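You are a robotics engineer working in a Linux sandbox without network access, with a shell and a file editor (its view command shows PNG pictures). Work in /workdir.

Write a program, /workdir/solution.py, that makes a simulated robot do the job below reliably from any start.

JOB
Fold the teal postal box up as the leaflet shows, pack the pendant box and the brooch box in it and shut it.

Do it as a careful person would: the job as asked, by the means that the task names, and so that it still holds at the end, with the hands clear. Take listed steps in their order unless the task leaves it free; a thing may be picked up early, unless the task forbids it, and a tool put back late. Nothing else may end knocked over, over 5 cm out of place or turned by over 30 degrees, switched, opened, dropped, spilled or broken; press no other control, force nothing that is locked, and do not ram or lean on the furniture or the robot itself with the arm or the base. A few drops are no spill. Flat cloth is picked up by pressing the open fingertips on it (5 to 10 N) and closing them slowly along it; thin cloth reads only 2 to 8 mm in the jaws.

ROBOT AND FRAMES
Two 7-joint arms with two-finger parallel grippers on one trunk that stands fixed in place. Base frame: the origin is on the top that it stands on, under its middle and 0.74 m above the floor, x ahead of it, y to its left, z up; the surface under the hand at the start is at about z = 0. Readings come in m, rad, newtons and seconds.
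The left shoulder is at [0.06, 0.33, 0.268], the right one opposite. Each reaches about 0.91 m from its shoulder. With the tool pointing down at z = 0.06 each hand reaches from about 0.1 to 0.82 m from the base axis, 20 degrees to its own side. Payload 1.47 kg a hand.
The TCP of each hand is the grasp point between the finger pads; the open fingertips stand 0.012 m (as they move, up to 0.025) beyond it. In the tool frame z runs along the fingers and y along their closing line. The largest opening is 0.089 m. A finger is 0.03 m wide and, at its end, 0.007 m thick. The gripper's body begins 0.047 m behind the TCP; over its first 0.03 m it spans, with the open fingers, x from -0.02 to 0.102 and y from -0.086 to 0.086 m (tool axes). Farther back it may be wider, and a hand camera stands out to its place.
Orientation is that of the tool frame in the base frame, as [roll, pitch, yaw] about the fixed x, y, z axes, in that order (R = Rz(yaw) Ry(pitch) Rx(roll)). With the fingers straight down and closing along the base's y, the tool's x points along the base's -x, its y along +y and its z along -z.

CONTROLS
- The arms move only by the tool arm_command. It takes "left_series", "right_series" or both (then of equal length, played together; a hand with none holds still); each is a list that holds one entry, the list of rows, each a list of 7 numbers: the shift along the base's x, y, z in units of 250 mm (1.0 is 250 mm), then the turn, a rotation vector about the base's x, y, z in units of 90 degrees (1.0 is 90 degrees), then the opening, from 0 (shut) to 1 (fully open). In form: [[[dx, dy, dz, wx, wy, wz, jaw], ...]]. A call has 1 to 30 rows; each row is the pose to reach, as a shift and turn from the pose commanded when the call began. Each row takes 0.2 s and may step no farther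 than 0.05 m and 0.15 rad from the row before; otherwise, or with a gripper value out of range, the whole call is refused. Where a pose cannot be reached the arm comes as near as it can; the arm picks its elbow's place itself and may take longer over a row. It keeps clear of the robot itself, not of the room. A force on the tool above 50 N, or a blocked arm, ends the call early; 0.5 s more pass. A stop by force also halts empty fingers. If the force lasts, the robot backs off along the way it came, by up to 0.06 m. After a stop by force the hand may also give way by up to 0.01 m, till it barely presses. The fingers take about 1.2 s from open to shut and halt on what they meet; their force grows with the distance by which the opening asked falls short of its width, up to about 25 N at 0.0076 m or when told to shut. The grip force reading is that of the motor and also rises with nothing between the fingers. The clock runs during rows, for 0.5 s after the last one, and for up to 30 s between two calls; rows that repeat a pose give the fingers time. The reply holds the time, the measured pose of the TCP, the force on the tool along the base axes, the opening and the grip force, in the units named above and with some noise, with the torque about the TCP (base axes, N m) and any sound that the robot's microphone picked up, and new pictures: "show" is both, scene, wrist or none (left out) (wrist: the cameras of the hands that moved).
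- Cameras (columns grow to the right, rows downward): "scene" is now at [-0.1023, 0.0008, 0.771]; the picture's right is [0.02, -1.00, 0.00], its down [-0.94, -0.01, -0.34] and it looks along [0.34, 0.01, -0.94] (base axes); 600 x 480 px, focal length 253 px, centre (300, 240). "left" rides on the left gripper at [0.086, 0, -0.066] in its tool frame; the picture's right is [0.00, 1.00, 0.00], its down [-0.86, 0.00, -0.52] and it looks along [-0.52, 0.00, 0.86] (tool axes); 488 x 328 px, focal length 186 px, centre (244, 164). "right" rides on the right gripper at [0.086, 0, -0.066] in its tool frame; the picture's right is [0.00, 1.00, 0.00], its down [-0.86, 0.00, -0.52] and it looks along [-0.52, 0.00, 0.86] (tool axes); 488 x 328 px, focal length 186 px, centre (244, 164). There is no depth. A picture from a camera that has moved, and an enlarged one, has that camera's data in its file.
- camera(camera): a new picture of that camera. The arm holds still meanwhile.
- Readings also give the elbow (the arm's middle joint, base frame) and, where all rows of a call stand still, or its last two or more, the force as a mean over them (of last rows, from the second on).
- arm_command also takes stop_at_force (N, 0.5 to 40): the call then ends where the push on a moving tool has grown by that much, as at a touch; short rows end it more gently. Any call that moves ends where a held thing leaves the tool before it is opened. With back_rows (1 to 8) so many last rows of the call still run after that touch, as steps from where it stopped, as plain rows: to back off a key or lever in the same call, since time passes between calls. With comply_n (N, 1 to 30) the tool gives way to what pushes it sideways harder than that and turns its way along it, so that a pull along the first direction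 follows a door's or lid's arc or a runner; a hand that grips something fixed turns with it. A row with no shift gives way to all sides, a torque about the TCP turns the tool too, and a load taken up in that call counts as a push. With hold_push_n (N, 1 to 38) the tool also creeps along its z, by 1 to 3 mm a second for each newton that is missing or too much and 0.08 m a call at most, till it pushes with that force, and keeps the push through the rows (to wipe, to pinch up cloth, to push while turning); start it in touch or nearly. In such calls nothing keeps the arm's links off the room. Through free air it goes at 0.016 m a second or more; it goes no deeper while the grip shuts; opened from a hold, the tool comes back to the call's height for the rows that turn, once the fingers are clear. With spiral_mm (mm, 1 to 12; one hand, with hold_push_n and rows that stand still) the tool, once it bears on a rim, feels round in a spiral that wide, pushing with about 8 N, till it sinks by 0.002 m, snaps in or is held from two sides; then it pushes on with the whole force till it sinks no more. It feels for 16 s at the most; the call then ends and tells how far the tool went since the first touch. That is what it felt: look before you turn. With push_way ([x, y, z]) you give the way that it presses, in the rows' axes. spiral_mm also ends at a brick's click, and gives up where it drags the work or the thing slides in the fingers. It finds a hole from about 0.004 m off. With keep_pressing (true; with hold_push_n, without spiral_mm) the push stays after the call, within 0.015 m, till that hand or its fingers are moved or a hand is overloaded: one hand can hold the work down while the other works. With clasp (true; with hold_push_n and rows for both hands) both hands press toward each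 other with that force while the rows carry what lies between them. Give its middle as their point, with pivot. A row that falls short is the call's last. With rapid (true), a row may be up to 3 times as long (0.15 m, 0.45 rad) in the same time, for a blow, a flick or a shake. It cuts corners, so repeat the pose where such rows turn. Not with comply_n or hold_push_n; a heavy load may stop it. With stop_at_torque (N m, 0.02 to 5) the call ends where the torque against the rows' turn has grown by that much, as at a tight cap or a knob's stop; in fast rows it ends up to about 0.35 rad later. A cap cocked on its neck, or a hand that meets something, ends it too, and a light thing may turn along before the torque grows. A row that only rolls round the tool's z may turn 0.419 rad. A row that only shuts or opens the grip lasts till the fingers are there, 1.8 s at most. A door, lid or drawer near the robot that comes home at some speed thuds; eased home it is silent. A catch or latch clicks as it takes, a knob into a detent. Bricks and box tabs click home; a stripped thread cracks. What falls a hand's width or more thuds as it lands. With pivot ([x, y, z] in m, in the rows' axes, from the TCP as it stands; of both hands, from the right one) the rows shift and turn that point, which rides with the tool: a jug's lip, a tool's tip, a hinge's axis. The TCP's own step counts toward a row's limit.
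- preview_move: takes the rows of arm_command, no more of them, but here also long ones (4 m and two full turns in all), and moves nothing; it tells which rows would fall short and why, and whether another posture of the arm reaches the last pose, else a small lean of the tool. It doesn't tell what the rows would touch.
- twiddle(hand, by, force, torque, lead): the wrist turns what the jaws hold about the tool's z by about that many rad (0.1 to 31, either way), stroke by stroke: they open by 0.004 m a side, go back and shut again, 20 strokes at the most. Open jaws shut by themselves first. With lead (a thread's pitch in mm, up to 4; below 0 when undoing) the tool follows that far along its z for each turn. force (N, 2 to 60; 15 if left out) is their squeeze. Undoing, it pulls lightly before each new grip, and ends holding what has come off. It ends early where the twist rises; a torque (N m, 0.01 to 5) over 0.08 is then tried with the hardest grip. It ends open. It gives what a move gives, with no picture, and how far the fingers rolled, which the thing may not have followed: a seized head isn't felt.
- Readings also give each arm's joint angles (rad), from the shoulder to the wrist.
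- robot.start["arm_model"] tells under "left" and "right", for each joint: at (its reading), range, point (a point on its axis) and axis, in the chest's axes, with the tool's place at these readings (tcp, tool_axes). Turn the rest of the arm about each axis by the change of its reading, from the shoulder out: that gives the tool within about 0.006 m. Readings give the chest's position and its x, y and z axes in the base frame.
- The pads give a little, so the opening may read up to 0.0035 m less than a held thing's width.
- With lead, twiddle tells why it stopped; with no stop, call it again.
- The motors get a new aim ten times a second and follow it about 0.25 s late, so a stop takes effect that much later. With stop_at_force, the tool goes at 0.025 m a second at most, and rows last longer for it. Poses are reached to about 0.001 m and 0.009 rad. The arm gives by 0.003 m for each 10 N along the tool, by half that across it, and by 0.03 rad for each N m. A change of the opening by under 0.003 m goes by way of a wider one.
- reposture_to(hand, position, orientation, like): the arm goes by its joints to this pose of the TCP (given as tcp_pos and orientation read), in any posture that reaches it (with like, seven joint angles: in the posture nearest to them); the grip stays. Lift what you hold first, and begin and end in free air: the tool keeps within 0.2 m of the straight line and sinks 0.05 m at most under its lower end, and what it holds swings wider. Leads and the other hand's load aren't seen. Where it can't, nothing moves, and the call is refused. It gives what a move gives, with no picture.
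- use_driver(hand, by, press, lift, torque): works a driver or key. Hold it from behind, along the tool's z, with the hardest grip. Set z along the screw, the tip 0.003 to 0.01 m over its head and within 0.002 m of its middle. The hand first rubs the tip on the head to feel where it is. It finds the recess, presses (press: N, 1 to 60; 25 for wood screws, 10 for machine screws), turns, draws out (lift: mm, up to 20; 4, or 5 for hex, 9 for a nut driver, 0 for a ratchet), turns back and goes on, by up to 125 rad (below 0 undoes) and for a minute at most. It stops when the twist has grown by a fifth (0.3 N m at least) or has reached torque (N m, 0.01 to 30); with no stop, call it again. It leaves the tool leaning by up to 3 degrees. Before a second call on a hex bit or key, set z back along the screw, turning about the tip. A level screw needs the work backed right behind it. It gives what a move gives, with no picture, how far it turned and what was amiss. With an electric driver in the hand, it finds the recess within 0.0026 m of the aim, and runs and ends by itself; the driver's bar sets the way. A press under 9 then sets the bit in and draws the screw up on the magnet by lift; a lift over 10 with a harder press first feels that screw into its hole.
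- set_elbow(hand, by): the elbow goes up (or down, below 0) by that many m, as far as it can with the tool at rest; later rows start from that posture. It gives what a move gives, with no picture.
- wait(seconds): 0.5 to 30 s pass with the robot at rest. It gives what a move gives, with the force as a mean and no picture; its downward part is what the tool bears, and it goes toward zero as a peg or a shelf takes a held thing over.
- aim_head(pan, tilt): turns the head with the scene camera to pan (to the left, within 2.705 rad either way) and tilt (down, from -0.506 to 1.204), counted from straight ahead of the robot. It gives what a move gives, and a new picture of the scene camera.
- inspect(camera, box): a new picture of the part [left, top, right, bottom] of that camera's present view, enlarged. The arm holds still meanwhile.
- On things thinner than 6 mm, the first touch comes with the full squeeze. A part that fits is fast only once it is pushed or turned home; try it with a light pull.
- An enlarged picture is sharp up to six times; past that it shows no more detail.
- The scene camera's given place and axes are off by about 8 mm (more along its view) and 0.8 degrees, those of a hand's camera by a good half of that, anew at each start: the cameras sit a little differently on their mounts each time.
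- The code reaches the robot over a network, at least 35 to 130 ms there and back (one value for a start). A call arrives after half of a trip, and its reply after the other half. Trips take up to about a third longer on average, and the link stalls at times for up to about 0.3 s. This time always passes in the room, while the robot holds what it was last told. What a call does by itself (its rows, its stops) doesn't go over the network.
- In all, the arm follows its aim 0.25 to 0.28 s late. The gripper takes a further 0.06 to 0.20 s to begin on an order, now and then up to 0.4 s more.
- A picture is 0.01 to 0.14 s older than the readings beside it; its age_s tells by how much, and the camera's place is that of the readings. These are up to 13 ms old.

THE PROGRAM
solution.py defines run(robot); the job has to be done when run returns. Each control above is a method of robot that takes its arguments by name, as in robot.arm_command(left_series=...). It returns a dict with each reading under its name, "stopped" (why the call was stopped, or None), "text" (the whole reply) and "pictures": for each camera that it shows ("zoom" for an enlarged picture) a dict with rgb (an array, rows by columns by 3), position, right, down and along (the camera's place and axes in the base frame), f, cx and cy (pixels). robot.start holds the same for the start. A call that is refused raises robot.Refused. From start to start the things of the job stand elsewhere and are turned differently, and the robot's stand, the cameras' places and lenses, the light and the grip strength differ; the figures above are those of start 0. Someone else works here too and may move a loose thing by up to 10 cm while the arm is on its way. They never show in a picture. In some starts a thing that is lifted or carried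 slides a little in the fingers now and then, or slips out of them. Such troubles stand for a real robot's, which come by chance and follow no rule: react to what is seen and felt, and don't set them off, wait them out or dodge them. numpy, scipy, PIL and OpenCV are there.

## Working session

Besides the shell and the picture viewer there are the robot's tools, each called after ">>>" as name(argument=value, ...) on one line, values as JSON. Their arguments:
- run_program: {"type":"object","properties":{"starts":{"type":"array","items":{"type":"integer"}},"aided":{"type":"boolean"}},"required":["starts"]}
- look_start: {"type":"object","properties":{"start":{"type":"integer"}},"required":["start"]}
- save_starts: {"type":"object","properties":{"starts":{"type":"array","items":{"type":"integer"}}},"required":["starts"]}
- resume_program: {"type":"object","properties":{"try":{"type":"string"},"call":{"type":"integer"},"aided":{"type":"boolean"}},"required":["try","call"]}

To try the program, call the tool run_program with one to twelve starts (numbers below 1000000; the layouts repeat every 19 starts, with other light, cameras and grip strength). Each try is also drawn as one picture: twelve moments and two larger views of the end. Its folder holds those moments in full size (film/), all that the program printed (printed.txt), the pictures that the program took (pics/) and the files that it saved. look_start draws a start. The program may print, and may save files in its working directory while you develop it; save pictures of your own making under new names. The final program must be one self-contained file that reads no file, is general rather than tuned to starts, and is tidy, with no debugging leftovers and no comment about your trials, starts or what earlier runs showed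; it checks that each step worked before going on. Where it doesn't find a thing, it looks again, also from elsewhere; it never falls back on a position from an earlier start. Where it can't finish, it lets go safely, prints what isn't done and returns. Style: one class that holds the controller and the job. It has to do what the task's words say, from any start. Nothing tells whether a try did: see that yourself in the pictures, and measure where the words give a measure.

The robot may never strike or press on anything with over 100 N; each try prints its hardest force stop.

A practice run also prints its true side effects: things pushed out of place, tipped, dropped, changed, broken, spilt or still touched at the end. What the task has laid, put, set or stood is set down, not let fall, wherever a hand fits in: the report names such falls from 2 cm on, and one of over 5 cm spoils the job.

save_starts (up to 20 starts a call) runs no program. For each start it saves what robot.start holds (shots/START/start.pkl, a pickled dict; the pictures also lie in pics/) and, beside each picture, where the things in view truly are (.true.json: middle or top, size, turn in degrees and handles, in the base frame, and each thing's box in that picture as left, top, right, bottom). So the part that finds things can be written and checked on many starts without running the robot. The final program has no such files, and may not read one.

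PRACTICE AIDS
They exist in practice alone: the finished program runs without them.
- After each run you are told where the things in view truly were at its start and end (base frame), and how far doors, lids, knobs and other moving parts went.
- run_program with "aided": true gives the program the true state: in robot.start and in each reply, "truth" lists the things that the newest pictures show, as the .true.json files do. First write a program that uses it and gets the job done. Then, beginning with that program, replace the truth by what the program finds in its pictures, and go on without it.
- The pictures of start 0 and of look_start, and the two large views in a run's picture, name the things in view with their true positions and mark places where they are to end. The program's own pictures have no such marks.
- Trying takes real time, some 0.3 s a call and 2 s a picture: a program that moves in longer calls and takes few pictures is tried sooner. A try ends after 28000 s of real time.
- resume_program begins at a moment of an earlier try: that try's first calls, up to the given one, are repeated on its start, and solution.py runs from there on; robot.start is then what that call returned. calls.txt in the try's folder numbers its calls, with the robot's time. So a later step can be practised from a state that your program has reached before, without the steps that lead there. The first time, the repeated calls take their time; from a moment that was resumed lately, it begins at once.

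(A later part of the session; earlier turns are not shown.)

```bash
cd /workdir; cat src/h_tasks.py
```

```text
    # Holding and touching

    def hover(self, shape=None):
        """A height at which the fingers clear the box."""
        return max(100, self.surface(BOX, folds=shape)[:, 2].max() + 35)

    @staticmethod
    def holds_at(spots, aways):
        """Kinds of hold, leaning away or upright, each at all of some spots, the best first."""
        kinds = [(away + behind, away, lean, 44) for away in aways
                 for behind, lean in ((0, 24), (0, 12), (180, 18))]
        kinds += [(camera, 0, 0, 24) for camera in (0, 90, 180, 270)]
        return [[touching((*spot, CARD), UP, tool(*kind), opening) for spot in spots]
                for *kind, opening in kinds]

    def with_holds(self, works, shapes, holds):
        """Options that pair each path with holds that keep clear of it and of the box."""
        points = np.concatenate([self.surface(BOX, folds=shapes[i]) for i in (0, -1)])
        standing, height = as_balls(points[points[:, 2] > 14]), self.hover(shapes[0])
        holds = [[[raised(hold, height), hold] for hold in kind
                  if gap(self.hand_balls(hold), standing) > -3
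                  and (self.hand_balls(hold)[4:] @ [0, 0, 1, -1]).min() > 8] for kind in holds]
        options = []
        for path, act in works:
            busy = np.concatenate([self.hand_balls(point) for point in spaced(path, 40, 15)])
            for kind in holds:
                options += [Option(hold, path, act) for hold in kind
                            if min(gap(self.hand_balls(point), busy) for point in hold) > 3][:1]
        return options

    def hold(self, hand, path, against=None, force=28):
        """Press the box down with one hand, braced against a push that is to come."""
        press = partial(self.move, hand, rest=4, keep_pressing=True, push_way=[0, 0, -1])
        self.go(hand, [path[0], lifted(path[-1], 8)])
        self.go(hand, [lifted(path[-1], 1)], 5)
        press([self.aim[hand]], hold_push_n=force)
        self.call('wait', seconds=0.8)
        pinned = self.measured(hand).tip
        if self.force(hand)[2] < 0.6 * force or abs(pinned[2] - path[-1].tip[2]) > 7:
            raise Setback(f'the {hand} hand does not hold the box down')
        if against is not None:
            brace = np.clip((self.force(hand) + 6 * against) * [1, 1, 0] / 1.3, -10, 10)
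            press([self.aim[hand]._replace(tip=self.aim[hand].tip + spin(self.pose[2]) @ brace)],
                  2, hold_push_n=force + 6)
            self.call('wait', seconds=0.8)
            self.poses[BOX] = self.pose + (self.measured(hand).tip - pinned) * [1, 1, 0]

    def bite(self, hand, edge, out, camera, force):
        """Press the sides of the fingers against an edge on the table, so as to lift it.

        Gives how far out the edge really is, and how far in and up the hand must aim from there.
        """
        def at(outside, height):
            return [touching(edge + outside * out + height * UP, out, tool(camera), 25)]

        self.go(hand, at(8, 60) + at(8, 8))
        self.go(hand, at(8, -0.5), 4, rest=2)
        idle, start = self.force(hand) @ out, self.tip(hand)
        if self.measured(hand).tip[2] > 1.8:
            raise Setback('the fingers came down on the card')
        for outside in (-3, -6, -9):
            self.go(hand, at(outside, -0.5), 3, rest=2)
            if self.force(hand) @ out - idle > 3:
                break
        else:
            raise Setback('no edge was felt')
        shift, depth, height = 8 + (self.tip(hand) - start) @ out, force / 2.2, -1.5
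        for _ in range(5):
            self.go(hand, at(shift - depth, height), 2, rest=3)
            lack, support = force + idle - self.force(hand) @ out, self.force(hand)[2]
            above = (self.tip(hand) - start)[2]
            if abs(lack) < 2 and above < 0.6 and support < 5:
                break
            depth += np.clip(lack / 2, -3, 3)
            height += -above - 0.5 if above > 0.4 else np.clip((support - 2) / 4, 0, 3)
        return shift, depth, height + 0.5

    def pinch(self, hand, width):
        self.set_jaws(hand, 0, rest=3)
        found = self.measured(hand).opening
        if not width - 5 < found < width + 3:
            raise Setback(f'the fingers closed to {found:.0f} mm, not to {width:.0f} mm')

    # Folding a panel up from the table

    @staticmethod
    def arc(hinge, outward, length, camera, angle, depth=0, lift=0):
        """Where the fingers push a panel: on its edge till it stands, then on its face."""
        out = np.r_[ray(outward), 0]
        axes = tool(camera, outward, np.interp(angle, (60, 130), (0, 10)))
        if angle <= 90:
            far = length * cos(angle) + 1.5 * sin(angle) - depth * np.interp(angle, (30, 70), (1, 0))
            high = (length * sin(angle) - np.interp(angle, (0, 40, 90), (0, 2, 12))
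                    + lift * np.interp(angle, (40, 70), (1, 0)))
            return touching(hinge + far * out + high * UP, out, axes, 25)
        normal = out * sin(angle) - UP * cos(angle)
        return touching(hinge + (out * cos(angle) + UP * sin(angle)) * (length - 12)
                        + 1.5 * (normal + UP), normal, axes, 25)

    def fold_task(self, crease, outward, length, end, least, holds, shape, force=14, dwell=1,
                  offsets=(0,), state=None):
        """Fold a crease so far that it keeps at least some angle when it has sprung back."""
        shapes = [shape] + [{**shape, **(state or {}), crease: angle}
                            for angle in (*range(0, min(end, 110), 12), 0.6 * (end - 15))]
        options, out = [], np.r_[ray(outward), 0]
        for offset in offsets:
            aside = offset * ray(outward + 90)
            hinge = np.r_[PANELS[crease].hinge + aside, 0]
            works = []
            for camera in (outward, outward + 180):
                arc = partial(self.arc, hinge, outward, length, camera)
                path = [arc(0, -8), arc(45), arc(min(end, 90)), arc(end), arc(0.5 * end - 20, -12)]
                works.append(([raised(path[0], self.hover(shape)), *path,
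                               raised(path[-1], self.hover(shapes[-1]))],
                              partial(self.fold, crease, hinge, outward, length, camera, end,
                                      force, dwell)))
            options += self.with_holds(works, shapes, [
                [hold._replace(tip=hold.tip + np.r_[aside, 0]) for hold in kind] for kind in holds])
        return Task(f'fold the {crease}', options, shapes, shape[crease] >= least)

    def fold(self, crease, hinge, outward, length, camera, end, force, dwell, hand, hold):
        out, start = np.r_[ray(outward), 0], self.folds[crease]
        self.hold(OTHER[hand], hold, out)
        shift = depth = lift = 0
        if start < 25:
            shift, depth, lift = self.bite(hand, hinge + length * cos(start) * out, out, camera,
                                           force if start < 8 else force / 2)
        arc = partial(self.arc, hinge + shift * out, outward, length, camera)
        if start >= 25:
            entry = lifted(arc(start, -12), -8)
            self.go(hand, [raised(entry, self.hover()), entry, lifted(arc(start), -8)], 20)
        angles = [angle for angle in (*range(5, 50, 5), *range(50, end, 10), end)
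                  if angle > min(start + 3, end - 1)]
        self.go(hand, [arc(angle, depth, lift) for angle in angles if angle <= 90],
                5 if length < 60 else 10, rest=1)
        if end > 90:
            self.go(hand, [arc(angle) for angle in angles if angle > 90], 10, rest=1)
        self.call('wait', seconds=dwell)
        loose = 0.5 * end - 20
        self.go(hand, [arc(angle, 0, -5) for angle in np.arange(end - 12, loose, -12)]
                + [arc(loose, -12)], 15)

    def side_task(self, name, shape):
        s = SIDE[name]
        holds = self.holds_at([(-u * s, 0) for u in (20, 35, 50, 62)], [90 + 90 * s])
        return self.fold_task(f'{name} side', 90 - 90 * s, 44.5, 142, 72, holds, shape, dwell=8,
                              offsets=(0, 30, -30))

    def wing_task(self, name, shape):
        s = SIDE[name]
        holds = self.holds_at([(-u * s, 181) for u in (20, 35, 50, 60)], [90 + 90 * s])
        return self.fold_task(f'{name} wing', 90 - 90 * s, 36.5, 172, 84, holds, shape)

    def flap_task(self, shape):
        """The flap is left springy, for its rubbing on the inner wall keeps the lid shut."""
        holds = self.holds_at([(0, v) for v in (165, 150, 135, 124)], [270])
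        return self.fold_task('flap', 90, 37, 100, 38, holds, shape)

    def back_wall_task(self, shape):
        """The back crease is the stiffest, so the body is reared up against the pinned wall."""
        holds = [[touching((0, 90, CARD), UP, tool(90, 90, 38), 20)]]
        return self.fold_task('back wall', 270, 129.5, 78, 25, holds, shape, force=9,
                              state={'reared': 1})

    # The ears

    def ear_path(self, s, t, camera, angle, outside=0):
        """Where the shut fingers push an ear, low down, so as not to bend the side out."""
        axes = tool(camera)
        along = np.array([-s * sin(angle), t * cos(angle), 0])
        normal = np.array([s * cos(angle), t * sin(angle), 0])
        x, y = np.abs(normal @ axes[:, :2])
        thick = max(15 * x + 10.5 * y, 8 * x + 16.5 * y)
        return way([89 * s, 61 * t, 12] + 38 * along + (1.5 + outside + thick) * normal, axes, 8)

    def ear_task(self, name, which, least, shape):
        s, t, crease = SIDE[name], 1 if which == 'back' else -1, f'{name} {which} ear'
        end = 168 if which == 'back' else 142
        shapes = [shape] + [{**shape, crease: angle} for angle in (*range(0, 110, 12), 0.52 * end)]
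        start, works = max(shape[crease] - 25, 0), []
        for camera in 90 - 90 * s + np.array([0, 90, -90, 180]):
            at = partial(self.ear_path, s, t, camera)
            entry = at(start, 22 if start < 20 else 3)
            path = [raised(entry, 100), entry, at(90), at(end), at(55), raised(at(55), 100)]
            works.append((path, partial(self.ear, at, entry, start, end)))
        spots = [(-35 * s, 0), (-55 * s, 0), (-55 * s, -30 * t), (0, -30 * t), (-50 * s, 150)]
        options = self.with_holds(works, shapes, self.holds_at(spots, [90 + 90 * s, 180 + 90 * t]))
        return Task(f'fold the {crease}', options, shapes, shape[crease] >= least)

    def ear(self, at, entry, start, end, hand, hold):
        self.hold(OTHER[hand], hold)
        self.go(hand, [raised(entry, 100), entry], 30)
        self.go(hand, [at(angle) for angle in (*np.arange(start, end, 15), end)], 12, rest=3)
        self.go(hand, [at(angle) for angle in (*range(end - 20, 60, -20), 55)], 25)

    # The front wall

    @staticmethod
    def front_edge(wall, top):
        """The lower corner of the inner wall's free edge, with its two creases bent."""
        far, high = (45.2 * ray(wall) + 6.5 * ray(wall + top / 2) + 43 * ray(wall + top)
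                     + 1.5 * ray(wall + top - 90))
        return np.array([0, -64 - far, 1.5 + high])

    def curl_task(self, shape):
        """Lift the front off the table and curl it, far enough for the fingers to take it."""
        shapes = [shape] + [{**shape, 'front wall': wall, 'wall top': top}
                            for wall in (0, 13, 40, 26) for top in (0, 20, 65, 43)]
        out, works = np.array([0, -1, 0]), []
        for camera in (270, 90):
            over = [touching((0, v, z), out, tool(camera, 270, 20), 25) for v, z in
                    ((-85, 66), (-50, 68), (-36, 62), (-50, 72), (-90, 72), (-150, 70))]
            start = touching((0, -166, 0), out, tool(camera), 25)
            works.append(([raised(start, 100), start, *over[::2], raised(over[-1], 100)],
                          partial(self.curl, camera, over)))
        options = self.with_holds(works, shapes, self.holds_at([(0, 38), (0, 48)], [90]))
        done = shape['front wall'] > 20 and shape['front wall'] + shape['wall top'] > 58
        return Task('curl the front wall', options, shapes, done)

    def curl(self, camera, over, hand, hold):
        out = np.array([0, -1, 0])
        self.hold(OTHER[hand], hold, out)
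        edge = self.front_edge(self.folds['front wall'], self.folds['wall top'])
        shift = depth = lift = 0
        if edge[2] < 18:
            shift, depth, lift = self.bite(hand, edge * [1, 1, 0], out, camera,
                                           11 if edge[2] < 6 else 6)
        else:
            entry = touching(edge + 12 * out - 14 * UP, out, tool(camera), 25)
            self.go(hand, [raised(entry, 100), entry])
        path = []
        for angle in (3, 6, 9, 12, 16, 20, 25, 30):
            inward = depth * np.interp(angle, (10, 25), (1, 0.6))
            point = (self.front_edge(angle, 2 * angle) + (shift - inward) * out
                     + (lift - max(angle - 10, 0) / 2) * UP)
            if point[1] > edge[1] + inward or angle == 30 or edge[2] < 6:
                path.append(touching(point, out, tool(camera, 270, max(angle - 12, 0) * 0.8), 25))
        self.go(hand, path, 3)
        if self.force(hand) @ out < 1.2:
            raise Setback('the edge of the front slipped off the fingers')
        self.go(hand, over[:3], 6)
        self.go(hand, over[3:], 15)

    def lock_task(self, shape):
        """Stand the front wall up, roll the inner wall over the ears and seat its tabs."""
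        locked = {**shape, 'front wall': 90, 'wall top': 85, 'inner wall': 95,
                  **{f'{name} {part}': 90 for name in SIDE for part in ('side', 'front ear')}}
        shapes = [shape] + [{**shape, 'front wall': wall, 'wall top': top, 'inner wall': inner}
                            for wall in (30, 50, 70) for top, inner in ((45, 0), (45, 25), (50, 50))]
        works = []
        for camera in (0, 180):
            path = [way((0, -64 - far, z), tool(camera, 270, lean), opening,
                        (0, cos(camera) * opening / 2)) for far, z, lean, opening in (
                (122, 100, 40, 42), (120, 14, 40, 42), (100, 14, 40, 42), (85, 23, 40, 42),
                (60, 36, 40, 42), (12, 36, 40, 42), (3.5, 36, 40, 42), (3.5, 30, 38, 42),
                (3.5, 24, 35, 42), (2.5, 26, 26, 42), (2, 26, 18, 38), (2, 25, 9, 34),
                (2, 24, 0, 30), (2, 18, 0, 30), (2, 12, 0, 26), (2, 6, 0, 26))]
            works.append(([*path[:2], path[6], path[-1], raised(path[-1], 100)],
                          partial(self.lock, path)))
        options = self.with_holds(works, shapes + [locked], self.holds_at([(0, 38), (0, 48)], [90]))
        done = shape['front wall'] > 80 and shape['wall top'] + shape['inner wall'] > 165
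        return Task('lock the front wall', options, shapes + [locked], done)

    def lock(self, path, hand, hold):
        def upright(v, z, opening):
            return way((0, v, z), path[-1].axes, opening)

        self.hold(OTHER[hand], hold)
        self.look(cameras=[OTHER[hand]])
        self.go(hand, path[:2], 30)
        self.go(hand, path[2:], 10, 5)
        self.rise(OTHER[hand], 60)
        self.go(hand, [upright(-57, 6, 18), upright(-60, 7, 0)], 2, rest=3)
        self.pinch(hand, 9.5)
        self.go(hand, [upright(-60.5, 7, 30)], rest=1)
        self.go(hand, [upright(-60.5, 56, 30), upright(-53, 56, 4)], rest=2)
        self.go(hand, [upright(-53, 43, 4)], 3, rest=2)

    # Setting the body down, and shutting the lid

    def lower_task(self, shape):
        """Rock the reared body back onto its floor, by one of its sides."""
        top, options = shape['back wall'], []
        for ahead, s, camera in itertools.product((0.5, 0, 1), (1, -1), (90, 270)):
            path = [way(turn((-angle, 0, 0)) @ (87 * s, -74, 22) + (0, 64, 1.5),
                        tool(camera, 90, angle - ahead * top), 36) for angle in np.linspace(top, 0, 6)]
            entry, leave = (point._replace(tip=point.tip - 50 * point.axes[:, 2])
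                            for point in (path[0], path[-1]))
            path = [raised(entry, self.hover(shape)), entry, *path, leave, lifted(leave, 60)]
            options.append(Option(None, path, partial(self.lower, path)))
        shapes = [{**shape, 'reared': reared} for reared in (shape['reared'], 0.5, 0)]
        return Task('set the body down', options, shapes, not shape['reared'])

    def lower(self, path, hand, _):
        self.go(hand, path[:3], 20)
        self.pinch(hand, CARD)
        self.go(hand, [point._replace(opening=0) for point in path[3:-2]], 6, 3, holding=True)
        self.set_jaws(hand, 36)
        self.go(hand, path[-2:], 20)

    @staticmethod
    def lid_path(u, camera, wall, lid):
        """The stretches of the way that shuts the lid, with the open fingers astride it.

        The rear finger pushes the lid over; the front one bends the flap and guides it in.
        """
        def on_lid(wall, slope, far):
            return (64, 1.5) + 45.3 * ray(wall) + far * ray(slope) + 1.5 * ray(slope - 90)

        def finger(point, lean, opening=88, which=1):
            return way((u, *point), tool(camera, 90, lean), opening,
                       (0, -which * cos(camera) * opening / 2))

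        def pushing(slope, wall=None):
            slopes = (60, 70, 80, 90, 100, 110, 120, 130, 140, 148)
            usual, far, lean = (np.interp(slope, slopes, values) for values in (
                (60, 68, 76, 82, 86, 88, 90, 90, 90, 90), (101, 98, 92, 84, 76, 70, 68, 68, 68, 68),
                (28, 28, 28, 28, 27, 26, 24, 21, 17, 14)))
            wall = min(usual, slope) if wall is None else wall
            if slope <= 62:
                return finger(on_lid(wall, slope, 119.2) - 18 * ray(62), 28)
            return finger(on_lid(wall, slope, far), lean)

        def bending(wall, slope, flap):
            rear = on_lid(wall, slope, 68)
            front = (on_lid(wall, slope, 117.7) - 1.5 * ray(slope - 90) + 29 * ray(slope + flap)
                     + 1.5 * ray(slope + flap - 90))
            run, climb = rear - front
            return finger(rear, -np.degrees(np.arctan2(climb, run)), np.hypot(run, climb))

        start = pushing(wall + lid, wall)
        start = start._replace(tip=start.tip + 10 * np.r_[0, ray(-28)])
        entry = start._replace(tip=start.tip - 65 * start.axes[:, 2])
        over = [pushing(slope) for slope in (*range(20, 150, 10), 148) if slope > wall + lid + 3]
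        bend = [bending(*angles) for angles in
                ((89, 148, 47), (89, 148, 60), (89, 148, 72), (88, 149, 85), (87, 152, 97))]
        guide = [finger((v, z), lean, 56, -1) for v, z, lean in (
            (-47, 63, -11), (-47, 54, -15), (-48, 52, -10), (-50, 52, -5), (-56, 52, -2),
            (-64, 56, 8), (-90, 58, 12))]
        return [lifted(entry, 30), entry, start], over, bend, guide

    def shut_task(self, shape):
        options = []
        for s in (1, -1):
            hold = way((-25 * s, -70, 44), tool(270, 270, 32), 50)
            for camera in (90 - 90 * s,):
                stretches = self.lid_path(48 * s, camera, shape['back wall'], shape['lid'])
                path = [*stretches[0], *stretches[1][::3], *stretches[3][1::5],
                        stretches[3][-1]._replace(tip=np.array([110 * s, -50, 110]))]
                options.append(Option([raised(hold, 130), hold], path,
                                      partial(self.shut, stretches, path[-1])))
        shapes = [shape] + [{**shape, 'back wall': wall, 'lid': lid}
                            for wall in (35, 50, 65, 80) for lid in (0, 20, 40, 60)]
        shapes += [{**shape, 'back wall': 88, 'lid': lid, 'flap': flap}
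                   for lid, flap in ((60, 50), (75, 75), (85, 60), (92, 88))]
        done = shape['back wall'] + shape['lid'] > 174 and shape['flap'] > 70
        return Task('shut the lid', options, shapes, done)

    def shut(self, stretches, away, hand, hold):
        entry, over, bend, guide = stretches
        self.hold(OTHER[hand], hold, force=22)
        self.go(hand, entry, 20, rest=2)
        self.go(hand, over, 8)
        self.go(hand, bend, 3, 2, rest=2)
        self.go(hand, guide, 2.5, 2, rest=2)
        self.call('wait', seconds=15)
        self.go(hand, [lifted(guide[-1], 15)], 4)
        self.go(hand, [away])
```

```bash
cd /workdir; cat src/i_job.py src/z_dev.py; cat t5.py dev.py
```

```text
    # Looking

    def locate(self, thing):
        """Search for a thing with all cameras, and again from elsewhere if need be."""
        for attempt, pan in enumerate((None, None, 0.6, -0.6, 0.0, 0.0)):
            if attempt:
                self.rest(skip=(attempt - 1) * 2)
            if pan is not None:
                self.call('aim_head', pan=pan, tilt=1.2)
            self.poses[thing] = self.find(thing, [self.see(camera) for camera in self.mounts])
            if self.poses[thing] is not None:
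                return
        raise Setback(f'the {thing} is not to be seen')

    def look(self, shapes=(), cameras=HANDS):
        """Bring the box's pose and creases up to date; shapes are those it may have taken."""
        views = [self.masked(self.see(camera), BOX) for camera in cameras]
        for attempt in range(3):
            if shapes:
                self.folds.update(shapes[-1])
                self.poses[BOX] = self.refine(BOX, views, self.pose)[0]
                self.folds.update(self.likeliest(views, shapes))
            loose = [name for name in PANELS if name != 'floor' and (
                self.folds[name] > 3 or any(shape[name] > 3 for shape in shapes))]
            pose, folds, quality = self.refine(BOX, views, self.pose, loose)
            print('   look', pose.round(1), f'q{quality:.2f}', self.dev(pose, folds))
            if quality > 0.5:
                self.poses[BOX] = pose
                self.folds.update(folds)
                return
            self.locate(BOX)
            views = [self.masked(self.see(camera), BOX) for camera in self.mounts]
        raise Setback('the postal box is not in a shape that is known')

    def survey(self):
        """Find the table, the walls, the leaflet and the things."""
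        pictures = [self.robot.start['pictures']['scene'],
                    self.call('aim_head', pan=0.0, tilt=1.2)['pictures']['scene']]
        for _ in range(2):
            views = [self.see('scene', picture) for picture in pictures]
            self.find_table(views)
        for thing in self.poses:
            self.poses[thing] = self.find(thing, views)
            if thing == BOX:
                self.find_leaflet(views)
        self.rest()
        if self.pose is None:
            self.locate(BOX)

    def calibrate(self):
        """Learn how the cameras sit on their mounts, from views of the blank from all sides."""
        for _ in range(3):
            views = [self.see('scene')]
            for hand, side in itertools.product(HANDS, (0, 120, 240)):
                paths = [[way((u, v, 150), tool(side + aside), OPEN)]
                         for u, v in ((0, 50), (0, 130), (0, -30), (80, 50), (-80, 50))
                         for aside in (0, 35, -35)]
                task = Task('view', [Option(None, path, None) for path in paths], [self.folds], False)
                plan = self.rate(task, self.pose[None], 30, [hand])[1][0]
                if plan:
                    self.approach(plan.postures, plan.balls)
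                    views.append(self.see(hand))
            self.rest()
            views = [self.masked(view, BOX) for view in (*views, self.see('scene'))]
            pose, _, quality = self.refine(BOX, views, self.pose, calibrate=True,
                                           reaches=(24, 12, 8, 5, 3, 2))
            print('   calibrate', len(views), pose.round(1), f'q{quality:.2f}', self.mounts, self.dev(pose, {}))
            if quality > 0.7:
                self.poses[BOX] = pose
                view = self.see('scene')
                self.find_table([view, views[0]])
                self.find_leaflet([view, views[0]])
                return
            self.mounts = {camera: np.zeros(6) for camera in self.mounts}
            self.locate(BOX)
        raise Setback('the cameras do not agree on where the blank is')

    # Moving the small boxes

    def plan_transfer(self, item, spots, bearings, costs, base):
        """A hand, its first posture, its balls and its way, to take a small box to a spot."""
        start, (width, length, _) = self.poses[item], ITEMS[item]
        things = np.concatenate([self.surface(thing, pose)[::2] for thing, pose in self.poses.items()
                                 if thing != item and pose is not None])
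        shares = np.linspace(0, 1, 14)[:, None, None]
        ignore = [each for each in ITEMS if each == item or self.packed(each)]
        for lean, style in itertools.product((0, 25, 42), STYLES):
            found = []
            for hand, camera, back in itertools.product(
                    HANDS, range(90, 450, 90 if length < 70 else 180), {-lean, lean}):
                grip = way((*-back / 5 * ray(camera), 4 + 15 * sin(lean)),
                           tool(camera, camera, back), width + 24)
                pick = [placed(point, start[None]) for point in (raised(grip, 100), grip)]
                if self.track(hand, pick, style, ignore)[2].min() < 5:
                    continue
                changes = wrap(np.subtract(bearings, start[2] + camera))
                changes = [c for c in (*changes, *changes - 360 * np.sign(changes))
                           if abs(c) < (100 if len(bearings) > 2 else 290)]
                cases = np.array(list(itertools.product(range(len(spots)), changes,
                                                        (0, 90, -90, 180, -180))))
                which = cases[:, 0].astype(int)
                shift = np.c_[spots[which] - start[:2], cases[:, 1]]
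                aside = shift[:, [1, 0, 2]] * [1, -1, 0] * cases[:, 2:]
                poses = start + shares * shift + np.sin(np.pi * shares) * aside / (
                    np.linalg.norm(shift[:, :2], axis=1, keepdims=True) + 1)
                heights = np.zeros(poses.shape[:2])
                for level in (5, 20, 49, 100, 160)[::-1]:
                    near = cKDTree(things[things[:, 2] <= level, :2]).query(poses[..., :2])[0]
                    higher = cKDTree(np.r_[things[things[:, 2] > level, :2], [(1e4, 0)]])
                    heights[higher.query(poses[..., :2])[0] > 85] = level + 5
                path = [placed(point, poses[0]) for point in (raised(grip, 100), grip)]
                path += [lifted(placed(grip, pose), height) for pose, height in zip(poses, heights)]
                path += [lifted(placed(grip, poses[-1]), np.full(len(cases), z)) for z in (base, 100)]
                first, balls, room = self.track(hand, path, style, ignore)
                room = np.minimum(room.min(1), 20 - self.beyond_edges(poses).max((0, 2)) - 60)
                score = (costs[which] + np.linalg.norm(np.diff(poses, axis=0), axis=2).sum(0)
                         + 3 * heights.mean(0) - 25 * np.minimum(room, 20) + 1e6 * (room < 5))
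                i = score.argmin()
                if room[i] >= 5:
                    found.append((score[i], hand, first[i], balls[i],
                                  [Way(point.tip[i], point.axes[i], point.opening) for point in path],
                                  poses[-1, i]))
            if found:
                return min(found, key=lambda plan: plan[0])[1:]
        raise Setback(f'no hand can take the {item} where it is to go')

    def look_at(self, item, hand):
        """Bring a small box's pose up to date, and tell whether it is where it was thought."""
        thought, views = self.poses[item], [self.masked(self.see(hand), item)]
        self.poses[item], _, quality = self.refine(item, views, thought, reaches=(16, 8, 4, 2))
        print('   item', self.poses[item].round(1), f'q{quality:.2f}', self.dev_item(item))
        if quality < 0.5:
            self.locate(item)
        return quality >= 0.5 and pose_distance(thought, self.poses[item]) < 4

    def transfer(self, item, spots, bearings, costs, base=0):
        """Take a small box to one of some spots, low over the table, and set it down."""
        for _ in range(5):
            hand, first, balls, path, end = self.plan_transfer(item, spots, bearings, costs, base)
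            self.approach({hand: first}, balls)
            self.move(hand, path[:1], rest=2)
            if self.look_at(item, hand):
                break
        else:
            raise Setback(f'the {item} does not stay in its place')
        try:
            self.move(hand, [lifted(path[1], 25)])
            self.move(hand, path[1:2], 8, rest=1)
            self.pinch(hand, ITEMS[item][0])
            shut = [point._replace(opening=0) for point in path]
            self.move(hand, shut[2:-2], 25, 6, holding=True)
            self.poses[item] = end
            self.pinch(hand, ITEMS[item][0])
            self.move(hand, [lifted(shut[-2], 8)], 15, holding=True)
            self.move(hand, shut[-2:-1], 3, rest=2, holding=True)
            self.set_jaws(hand, ITEMS[item][0] + 6)
        finally:
            self.rise(hand, 100)
            self.set_jaws(hand, OPEN)
            self.look_at(item, hand)

    def clear_away(self, item):
        """Set a small box aside, out of the space that the folding needs."""
        def remoteness(spots):
            return np.linalg.norm(spots[..., None, :2] - [self.pose[:2], (260, 0)], axis=-1).min(-1)

        if self.poses[item] is None:
            self.locate(item)
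        spots = np.array(list(itertools.product(range(100, 760, 50), range(-700, 750, 50))), float)
        spots = spots[self.box_room(np.array([(*65 * ray(a), 5) for a in range(0, 360, 45)]),
                                    np.c_[spots, 0 * spots[:, 0]]) > 10]
        poses = np.c_[spots, 0 * spots[:, 0]]
        within = [self.track(hand, [placed(way((0, 0, 4), tool(camera), 76), poses)], STYLES[0],
                             [item])[2][:, 0] > 20 for hand in HANDS for camera in (0, 90, 180, 270)]
        spots = spots[np.sum(within, 0) > 1]
        costs = 5 * np.maximum(480 - remoteness(spots), 0)
        best = np.argsort(costs + np.linalg.norm(spots - self.poses[item][:2], axis=1))[:30]
        if remoteness(self.poses[item]) < min(400, remoteness(spots[best[0]]) - 40):
            self.transfer(item, spots[best], np.arange(0, 360, 45), costs[best])

    def pack_task(self, item, u, shape):
        paths = [[way((u, 0, z), tool(camera), 60) for z in (self.hover(shape), 7)]
                 for camera in (0, 180)]
        options = [Option(None, path, partial(self.pack, item, u)) for path in paths]
        return Task(f'pack the {item}', options, [shape], self.packed(item))

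    def pack(self, item, u, *_):
        self.transfer(item, place(np.array([(u, 0, 0)]), self.pose)[:, :2],
                      self.pose[2] + np.array([0, 180]), np.zeros(1), CARD)

    # Moving the postal box

    def shift(self, stages):
        """Slide the box to a place where the hands can do the next tasks."""
        for item in ITEMS:
            seen = self.find(item, [self.see('scene')]) if not self.packed(item) else None
            self.poses[item] = self.poses[item] if seen is None else seen
        poses, grips, graph = self.carry_map()
        count, flat = len(poses), grips[0][1].tip[2] <= CARD
        here = pose_distance(poses, self.pose).argmin()
        target = self.best_place(stages, poses, dijkstra(graph, False, here)[:count])
        print('   shift from', self.pose.round(), 'to', poses[target].round())
        costs, onward = dijkstra(graph, False, target, return_predecessors=True)
        for _ in range(16):
            if pose_distance(self.pose, poses[target]) < (12 if flat else 7):
                return
            here = (3 * pose_distance(poses, self.pose) + costs[:count]).argmin()
            node = onward[here] if here != target else costs[target + count::count].argmin() \
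                * count + count + target
            (hand, grip), leg = grips[node // count - 1], []
            while node >= count:
                leg.append(poses[node % count])
                node = onward[node]
            self.carry(hand, grip, leg[len(leg) > 1:], flat)

    def carry(self, hand, grip, leg, flat):
        """Slide the box through poses with one hand, as far as this one grip allows."""
        start, leg = self.pose, np.array(leg)
        packed = [item for item in ITEMS if self.packed(item)]
        ends = [placed(point, start[None]) for point in (raised(grip, self.hover()), grip)]
        first, balls, room = self.track(hand, ends + [placed(grip, pose[None]) for pose in leg],
                                        STYLES[0], packed)
        # Pressed card slips under the fingers, so it is drawn in short pulls.
        fine = (room[0, 2:] > 4) & (pose_distance(leg, start) < (130 if flat else np.inf))
        leg = leg[:max(np.cumprod(fine).sum(), 1)]
        if room[0, :3].min() <= 0:
            raise Setback('the box cannot be carried on from here')
        self.approach({hand: first[0]}, balls[0, :len(leg) + 2])
        self.look(cameras=[hand])
        if pose_distance(start, self.pose) > 12:
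            return
        try:
            self.go(hand, [raised(grip, self.hover()), lifted(grip, 8 if flat else 35)])
            self.go(hand, [lifted(grip, 1)], 5 if flat else 12)
            if flat:
                self.move(hand, [self.aim[hand]], rest=3, hold_push_n=12)
                self.move(hand, [placed(grip, pose) for pose in leg], 12, 4, hold_push_n=12)
            else:
                self.pinch(hand, CARD)
                self.move(hand, [placed(lifted(grip, 1)._replace(opening=0), pose) for pose in leg],
                          16, 5, rest=1, holding=True)
                self.set_jaws(hand, grip.opening)
            self.poses[BOX] = self.pose + pose_change(self.pose, leg[-1]) * (0.6 if flat else 1)
        finally:
            self.rise(hand, self.hover())
            self.look(cameras=[hand])

    # The job

    def stages(self):
        """The leaflet's steps and the packing, in order; within a stage the order is free."""
        return [
            [partial(self.side_task, name) for name in SIDE],
            [partial(self.ear_task, name, which, 62) for name in SIDE for which in ('front', 'back')],
            [self.curl_task],
            [self.lock_task],
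            [partial(self.ear_task, name, 'back', 84) for name in SIDE],
            [self.back_wall_task],
            [partial(self.wing_task, name) for name in SIDE] + [self.flap_task],
            [self.lower_task],
            [partial(self.pack_task, 'pendant box', -29), partial(self.pack_task, 'brooch box', 42)],
            [self.shut_task]]

    def perform(self, task, plan):
        print(f'{task.name} with the {plan.hand} hand')
        planned = self.pose
        self.approach(plan.postures, None if plan.option.hold else plan.balls)
        self.look(cameras=list(plan.postures))
        if pose_distance(planned, self.pose) > 12:
            return
        try:
            plan.option.act(plan.hand, plan.option.hold)
        finally:
            for hand in plan.postures:
                self.rise(hand, self.hover(task.shapes[-1]))
            self.look(task.shapes, list(plan.postures))

    def work_through(self, stages):
        """Do the first stage's tasks, each till it is seen to be done."""
        for _ in range(6 + 3 * len(stages[0])):
            tasks = [task for task in (build(dict(self.folds)) for build in stages[0])
                     if not task.done]
            if not tasks:
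                return
            try:
                for task in tasks:
                    (room,), (plan,) = self.rate(task, self.pose[None], 20)
                    if room > 5:
                        self.perform(task, plan)
                        break
                else:
                    self.shift(stages)
            except Setback as setback:
                print(f'  setback: {setback}')
        raise Setback('could not ' + ' and '.join(task.name for task in tasks))

    def run(self):
        stages = self.stages()
        try:
            self.survey()
            self.calibrate()
            for item in ITEMS:
                self.clear_away(item)
            while stages:
                self.work_through(stages)
                stages.pop(0)
            print('The postal box is folded, packed and shut.')
        except Setback as setback:
            print(f'Not done: {setback}.')
        self.rest()


def run(robot):
    BoxFolder(robot).run()


SHORT = {'left side': 'ls', 'right side': 'rs', 'left front ear': 'lfe', 'right front ear': 'rfe', 'left back ear': 'lbe',
         'right back ear': 'rbe', 'front wall': 'fw', 'wall top': 'wt', 'inner wall': 'iw', 'back wall': 'bw', 'lid': 'lid',
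         'left wing': 'lw', 'right wing': 'rw', 'flap': 'fl'}
_call = BoxFolder.call
def call(self, control, **arguments):
    reply = _call(self, control, **arguments)
    self.count = getattr(self, 'count', 0) + 1
    if not hasattr(self, 'truth'): self.truth = {}
    if control not in ('camera', 'aim_head'): self.truth = {}
    for t in reply.get('truth') or []:
        if control in ('camera', 'aim_head'):
            self.truth[t['name'].replace('teal postal box', '').strip().replace('lid ', '') or BOX] = t
    if reply.get('stopped'): print('   STOP', self.count, reply['stopped'][:90], self.reading['left_force'], self.reading['right_force'])
    for line in reply['text'].split('\n'):
        if 'heard' in line or 'sound' in line or 'fell short' in line: print('   !', self.count, line[:120])
    return reply
def dev(self, pose, folds):
    T = getattr(self, 'truth', {}); out = f'[{self.count}]'
    if BOX in T:
        yaw = T[BOX]['yaw']; flat = not T[BOX].get('tilt')
        cs = [np.array(T[k]['pivot'][:2]) * 1000 - spin(yaw)[:2, :2] @ m for k, m in
              (('back wall', (0, 64)), ('front wall', (0, -64)), ('left side', (-86.5, 0)), ('right side', (86.5, 0))) if k in T and (flat or k == 'back wall')]
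        if flat: cs.append(np.array(T[BOX]['centre'][:2]) * 1000)
        if cs: out += ' err ' + ' '.join(f'{x:.1f}' for x in np.r_[(pose[:2] - np.mean(cs, 0)) @ spin(yaw)[:2, :2], wrap(pose[2] - yaw)])
    last = self.__dict__.setdefault('last', {})
    for k, a in {**self.folds, **folds}.items():
        t = T.get(k, {}).get('now', np.nan)
        if k in SHORT and (abs(a - last.get(k, 0)) > 4 or abs(a - t) > 4):
            out += f' {SHORT[k]}={a:.0f}' + (f'({t:.0f})' if abs(a - t) > 1.5 else '' if t == t else '?'); last[k] = a
    return out + (' reared' if self.folds['reared'] else '')
def dev_item(self, item):
    t = getattr(self, 'truth', {}).get(item)
    return '' if not t else np.r_[self.poses[item][:2] - np.array(t['centre'][:2]) * 1000, wrap(self.poses[item][2] - t['yaw'], 90)].round(1)
BoxFolder.call, BoxFolder.dev, BoxFolder.dev_item = call, dev, dev_item
np.set_printoptions(precision=1, suppress=True, linewidth=200)
"offline kinematic dry run of the planner"
from dev import *; import sys,traceback
from scipy.spatial.transform import Rotation as Rot
S=load(); W=pickle.load(open('worlds.pkl','rb')); B=S['BoxFolder']; HANDS=S['HANDS']; OTHER=S['OTHER']
class Dry(B):
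    def setq(s,h,q):
        _,_,t,a=s.links(h,q[None]); s.reading=dict(s.reading); s.reading[h+'_joint angles']=list(q); s.reading[h+'_tcp_pos']=t[0]/1000
        s.reading[h+'_orientation']=Rot.from_matrix(a[0]).as_euler('xyz'); s.reading[h+'_gripper_width']=s.aim[h].opening/1000
    def call(s,c,**k):
        s.n+=1
        if c=='reposture_to': s.setq(k['hand'],np.array(k['like']))
        return {'stopped':None}
    def move(s,h,path,step=40,swing=7,**k):
        q=s.joints(h); s.n+=1
        for p in S['spaced']([s.aim[h],*path],60,15)[1:]:
            q,ok=s.follow(h,q,S['Way'](p.tip[None],p.axes[None],p.opening))
            b=s.balls(h,q,p.opening); c=min(s.clearance(h,b,list(S['ITEMS']))[0],S['gap'](b[0,4:],s.balls_now(OTHER[h])[4:])+5)
            if not ok[0] or c<0 or s.joint_room(h,q)[0]<0.03: print('      !! move',h,ok,c,s.joint_room(h,q)); break
        s.aim[h]=path[-1]; s.setq(h,q[0])
    def look(s,shapes=(),cameras=0):
        if shapes: s.folds.update(shapes[-1])
    def look_at(s,*a): return True
    def pinch(s,*a): pass
    def find(s,*a): return None
    def see(s,*a): return None
    def hold(s,h,path,*a,**k): s.go(h,path)
    def bite(s,h,e,o,c,f): s.go(h,[S['touching'](e,o,S['tool'](c),25)]); return 0,0,0
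    def force(s,h): return np.array([0,-5,0])
    def perform(s,t,p):
        o=p.option; d=lambda w:(int(np.degrees(np.arctan2(w.axes[1,0],w.axes[0,0]))),int(np.degrees(np.arccos(-w.axes[2,2].clip(-1,1)))))
        if V: print(f'{time.time()-s.t0:4.0f}s',d(o.path[0]),o.hold and (d(o.hold[1]),o.hold[1].tip[:2]),[round(q[2],1) for q in p.postures.values()],end=' ')
        super().perform(t,p)
V='-v' in sys.argv
if not V:
    import builtins
    S['print']=lambda *a,**k: None if ' with the ' in str(a[0]) else builtins.print(*a,**k)
for n in [int(a) for a in sys.argv[1:] if a!='-v'] or IDS:
    Dry.n=0; g=Dry(Fake(n)); g.t0=time.time(); g.__dict__.update(W[n]); print('=====',n,g.pose)
    try:
        g.rest()
        for it in S['ITEMS']: a=g.poses[it]; g.clear_away(it); print('   ',it,a,'->',g.poses[it])
        st=g.stages()
        while st: g.work_through(st); st.pop(0)
        print('   DONE',g.n,f'{time.time()-g.t0:.0f}s')
    except S['Setback'] as e: print('   FAILED',e,f'{time.time()-g.t0:.0f}s')
    sys.stdout.flush()
"offline helpers"
import glob,pickle,json,sys,time
import numpy as np
np.set_printoptions(precision=1,suppress=True,linewidth=200)
def load(extra=''):
    fs=sorted(glob.glob('/workdir/src/[a-y]*.py')); g={'__name__':'sol'}
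    src=''.join(open(f).read() for f in fs); open('/tmp/sol.py','w').write(src)
    exec(compile(src,'/tmp/sol.py','exec'),g); return g
class Fake:
    class Refused(Exception): pass
    def __init__(s,n): s.start=pickle.load(open(f'/workdir/shots/{n}/start.pkl','rb'))
def truth(n,cam='scene'):
    T=json.load(open(f'/workdir/shots/{n}/pics/000_{cam}.true.json')); T=T if isinstance(T,list) else T.get('things',T)
    return {t['name']:t for t in T}
IDS=[i for i in range(19) if i!=15]
def sheet(ims,cols,out='/workdir/pics/a.png'):
    import cv2
    h=max(i.shape[0] for i in ims); w=max(i.shape[1] for i in ims); M=np.zeros((h*((len(ims)+cols-1)//cols),w*cols,3),np.uint8)
    for k,i in enumerate(ims): M[k//cols*h:k//cols*h+i.shape[0],k%cols*w:k%cols*w+i.shape[1]]=i if i.ndim==3 else i[...,None]
    cv2.imwrite(out,M[...,::-1])
```

```bash
cd /workdir; ls; ls pics | head -50; ls runs | tail -5; ls runs/055*; cat runs/055*/printed.txt | cut -c1-220
```

```text
chk.py
dev.py
dims.py
exp.py
exp_all.py
exp_close.py
exp_front.py
exp_lid.py
exp_shut.py
gv.py
kin.py
kin_test.py
lib0.py
lib1.py
lib2.py
mk.sh
mk2.sh
model.py
mosaic.py
old
outline.py
pics
runs
shots
solution.py
src
start0
t1.py
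t2.py
t3.py
t4.py
t5.py
t6.py
tile.py
topview.py
worlds.pkl
a.png
mosaic0.png
mosaic1.png
top0.png
top1.png
051_start18
052_start18
053_start18
054_start18
055_start18
calls.txt
film
film.png
pics
printed.txt
solution.py
   calibrate 8 [188.1 -45.5 101. ] q0.88 {'scene': array([ 0.6, -0.3, -0.2,  1.2,  3.6,  9.5]), 'left': array([-0.1, -0.2,  0.2,  1.3, -0.3, -3.4]), 'right': array([ 0.1, -0. , -0. ,  2.9, -0.1, -3. ])} [34] err -0.4 0.0
   item [ 240.2 -260.6   26.7] q0.73 [ 0.2  0.4 -0.3]
   item [ 239.7 -260.6   27.2] q0.75 [-0.3  0.4  0.2]
   item [251.5 502.2   0.5] q0.26 [0.5 1.2 0.5]
   item [320.6 291.7  20. ] q0.17 [22.6  5.7  0. ]
   item [298.8 283.7  20.1] q0.89 [ 0.8 -2.3  0.1]
   item [300.3 398.2  -0.4] q0.94 [ 0.3 -1.8 -0.4]
fold the left side with the right hand
   look [188.8 -45.1 100.9] q0.75 [109] err -0.1 -0.8 -0.1
   STOP 128 stopped in row 3 (left hand): the held thing left the tool; the commanded pose is now the  [0.5, -1.6, 0.8] [0.7, -0.1, -0.2]
   look [188.2 -43.8 101.2] q0.76 [132] err 0.1 -0.6 0.2 ls=82
fold the right side with the left hand
   look [188.  -44.  101.3] q0.51 [136] err -0.1 -0.4 0.3
   STOP 157 stopped in row 3 (right hand): the held thing left the tool; the commanded pose is now the [-0.3, 0.2, 0.2] [0.5, -0.5, -0.5]
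   look [186.6 -45.9 101.2] q0.60 [161] err -2.2 -0.2 0.2 rs=80(82)
fold the left front ear with the right hand
   look [184.8 -42.6 101.2] q0.76 [165] err 1.4 1.0 0.2 rs=87(82)
   STOP 176 stopped in row 3 (left hand): the held thing left the tool; the commanded pose is now the  [0.7, -0.8, -0.2] [-0.4, 0.3, -0.6]
   look [184.6 -36.9 102.5] q0.62 [180] err 1.0 0.2 -0.5 lfe=76(74) rs=83(79)
fold the right front ear with the left hand
   look [185.8 -39.2 102.1] q0.68 [184] err -1.5 -0.5 -0.9 rs=77(79)
   STOP 187 stopped in row 4 (right hand): the force on the tool passed its limit at 51 N (the reading [0.7, -0.4, 0.2] [1.9, -1.6, 4.6]
   look [186.3 -38.4 102.4] q0.73 [194] err -1.4 -0.8 -0.6
  setback: the right hand was stopped: stopped in row 4 (right hand): the force on the tool passed its limit at 51 N (the readings are from after the stop); the commanded pose is now the measured one
fold the right front ear with the left hand
   look [186.1 -38.3 102.4] q0.70 [198] err -1.3 -0.6 -0.6
   STOP 201 stopped in row 4 (right hand): the force on the tool passed its limit at 52 N (the reading [-0.4, 0.2, -0.4] [-0.3, -3.1, 6.3]
   look [187.  -37.9 102.5] q0.70 [208] err -0.8 -0.6 -0.5
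  setback: the right hand was stopped: stopped in row 4 (right hand): the force on the tool passed its limit at 52 N (the readings are from after the stop); the commanded pose is now the measured one
fold the right front ear with the left hand
   look [187.  -38.  102.5] q0.70 [212] err -1.0 -0.6 -0.5
   STOP 223 stopped in row 3 (right hand): the held thing left the tool; the commanded pose is now the [-0.2, 0.4, -0.5] [0.6, -0.2, 0.4]
   look [187.2 -37.6 102.4] q0.71 [227] err -0.6 -0.7 -0.6 rfe=79(77)
   shift from [187. -38. 102.] to [ 287. -188.   12.]
   look [185.5 -37.  102.3] q0.72 [232] err 0.4 0.9 -0.7 rs=82(80)
   look [ 286.7 -188.    12.5] q0.77 [240] err -0.2 0.5 -0.5
fold the left back ear with the left hand
   look [ 287.4 -189.    12.4] q0.77 [248] err 0.3 -0.7 -0.6
   STOP 259 stopped in row 3 (right hand): the held thing left the tool; the commanded pose is now the [0.5, -0.1, -0.1] [2.5, 1.8, 2.1]
   look [ 288.2 -188.5   12.3] q0.77 [263] err -0.1 -0.5 0.3 ls=76 lbe=90
fold the right back ear with the left hand
   look [ 287.4 -188.5   12.2] q0.82 [275] err -0.8 -0.3 0.2
   STOP 286 stopped in row 3 (right hand): the held thing left the tool; the commanded pose is now the [-0.9, -0.1, -0.1] [0.3, 0.1, -0.8]
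   look [ 287.5 -188.4   12.2] q0.82 [290] err -1.1 -0.6 0.2 rs=78 rbe=88
curl the front wall with the right hand
   look [ 288.5 -188.5   12.2] q0.81 [299] err -0.1 -0.9 0.2 rfe=81(77)
   STOP 318 stopped in row 3 (left hand): the held thing left the tool; the commanded pose is now the  [-0.1, -0.1, 2.0] [-0.1, -0.5, 0.2]
   look [ 287.8 -185.8   12.3] q0.71 [322] err -0.2 -0.6 -0.7 fw=20(18) wt=47 ls=82 rs=83
lock the front wall with the right hand
   look [ 287.8 -185.9   12.5] q0.73 [327] err -0.2 -0.7 -0.5
   look [ 289.  -188.1   12.4] q0.84 [332] err -0.2 -0.9 -0.6
   STOP 336 stopped in row 3 (left hand): the held thing left the tool; the commanded pose is now the  [0.3, -0.1, 0.0] [0.0, -0.3, 0.3]
   ! 343 heard: click, click
   look [ 290.2 -188.5   12.3] q0.81 [349] err -0.2 -0.8 0.3 fw=91(89) wt=87(81) iw=95(98) ls=89 lfe=90 rs=91(89) rfe=90
fold the back wall with the right hand
   look [ 289.9 -186.9   12.2] q0.82 [355] err -0.2 0.7 0.2 wt=88(81) rbe=92(88)
   STOP 372 stopped in row 10 (right hand): the held thing left the tool; the commanded pose is now th [-1.7, 7.6, 34.1] [0.0, -0.3, -0.8]
   STOP 378 stopped in row 3 (left hand): the held thing left the tool; the commanded pose is now the  [-0.7, -1.3, 0.9] [0.2, -0.7, 0.3]
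   look [ 272.9 -191.2    9.5] q0.04 [382] err -17.8 1.9 -2.5 wt=87(81) bw=54(31) reared
  setback: the postal box is not to be seen
Traceback (most recent call last):
  File "solution.py", line 1703, in run
    BoxFolder(robot).run()
    ~~~~~~~~~~~~~~~~~~~~^^
  File "solution.py", line 1694, in run
    self.work_through(stages)
    ~~~~~~~~~~~~~~~~~^^^^^^^^
  File "solution.py", line 1676, in work_through
    (room,), (plan,) = self.rate(task, self.pose[None], 20)
                                       ~~~~~~~~~^^^^^^
TypeError: 'NoneType' object is not subscriptable
```

View /workdir/runs/055_start18/film.png

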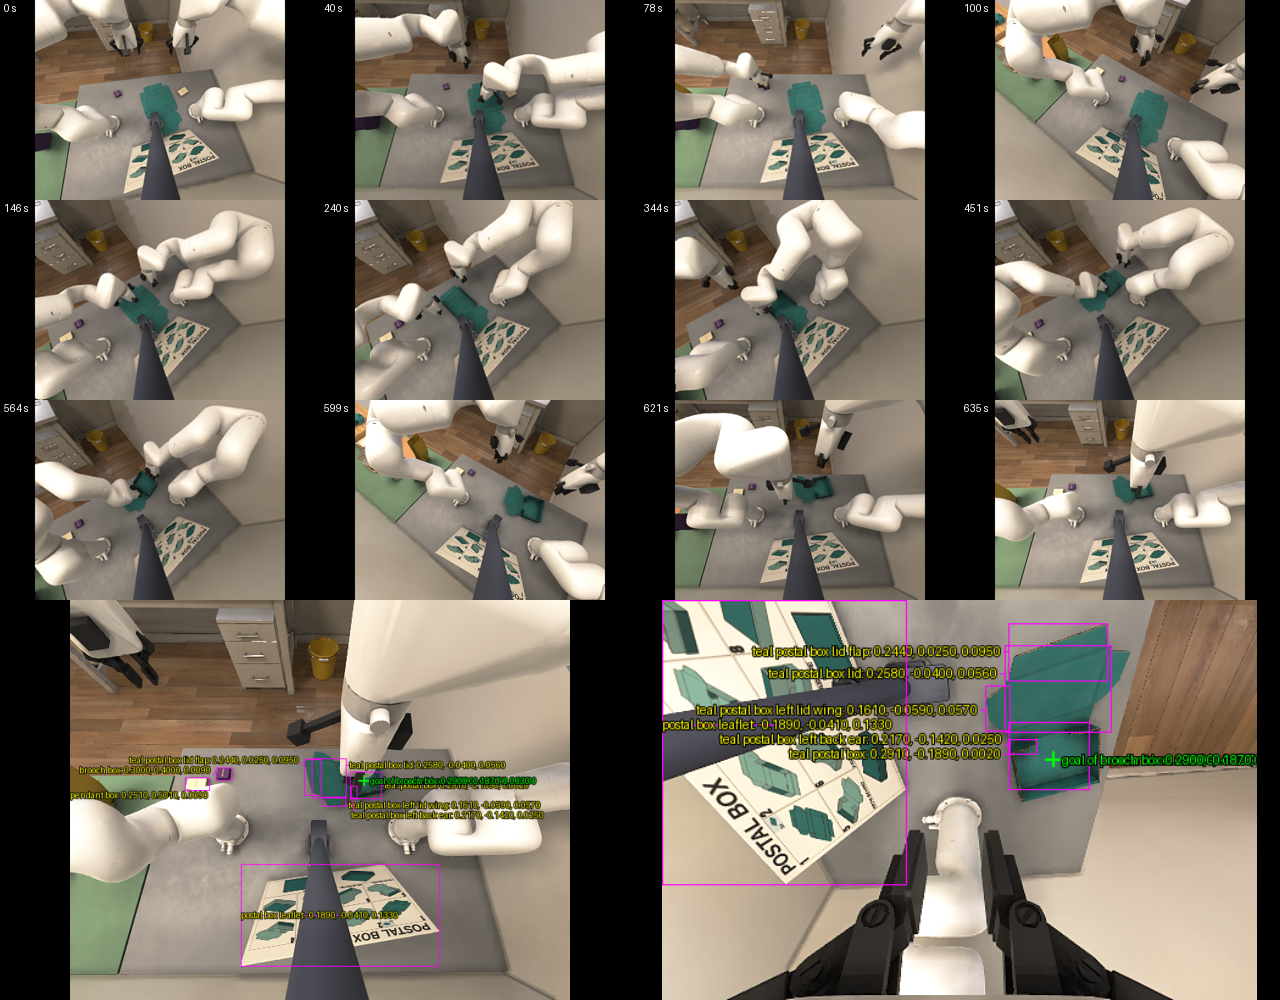

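```bash
cd /workdir; sed -n '180,204p;350,384p' runs/055_start18/calls.txt | cut -c1-260; ls runs/055_start18/film; ls runs/055_start18/pics | wc -l
```

```text
180 265.5 s camera
181 268.5 s reposture_to
182 269.6 s reposture_to
183 269.7 s camera
184 269.9 s camera
185 271.4 s arm_command
186 272.4 s arm_command
187 274.0 s arm_command
188 275.2 s wait
189 276.5 s arm_command
190 277.5 s arm_command
191 278.7 s arm_command
192 280.3 s arm_command
193 280.3 s camera
194 280.5 s camera
195 282.1 s reposture_to
196 282.9 s reposture_to
197 283.0 s camera
198 283.3 s camera
199 284.9 s arm_command
200 285.8 s arm_command
201 287.3 s arm_command
202 288.5 s wait
203 289.7 s arm_command
204 290.7 s arm_command
350 527.3 s reposture_to
351 528.9 s reposture_to
352 530.7 s reposture_to
353 532.5 s reposture_to
354 532.5 s camera
355 532.7 s camera
356 534.0 s arm_command
357 535.0 s arm_command
358 536.6 s arm_command
359 538.0 s wait
360 539.8 s arm_command
361 541.2 s wait
362 542.6 s arm_command
363 544.1 s arm_command
364 545.9 s arm_command
365 547.3 s arm_command
366 548.9 s arm_command
367 550.3 s arm_command
368 551.7 s arm_command
369 553.0 s arm_command
370 559.4 s arm_command
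371 561.0 s wait
372 563.5 s arm_command
373 564.7 s wait
374 565.9 s arm_command
375 567.1 s arm_command
376 568.9 s arm_command
377 570.6 s arm_command
378 571.7 s arm_command
379 572.8 s wait
380 575.5 s arm_command
381 575.6 s camera
382 575.8 s camera
383 576.2 s camera
384 576.4 s camera
00_0s.png
01_40s.png
02_78s.png
03_100s.png
04_146s.png
05_240s.png
06_344s.png
07_451s.png
08_564s.png
09_599s.png
10_621s.png
11_635s.png
214
```

```bash
cd /workdir; grep -n camera runs/055_start18/calls.txt | sed -n 8,22p | tr '\n' ';'; echo; ls runs/055_start18/pics | grep png | sed -n 1,32p | tr '\n' ' '
```

```text
34:34 53.0 s camera;35:35 54.0 s camera;40:40 63.6 s camera;44:44 66.9 s camera;57:57 89.3 s camera;58:58 89.5 s camera;59:59 89.7 s camera;60:60 89.8 s camera;64:64 95.2 s camera;65:65 95.5 s camera;66:66 95.6 s camera;70:70 100.2 s camera;71:71 100.4 s camera;72:72 100.5 s camera;77:77 106.8 s camera;
000_left.png 000_right.png 000_scene.png 001_scene.png 008_scene.png 013_left.png 016_left.png 021_left.png 026_right.png 031_right.png 037_right.png 042_scene.png 043_scene.png 049_left.png 054_left.png 070_left.png 071_scene.png 072_left.png 073_right.png 078_scene.png 079_left.png 080_right.png 083_scene.png 084_scene.png 085_left.png 086_right.png 090_scene.png 091_scene.png 092_left.png 093_right.png 099_left.png 100_scene.png 
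```

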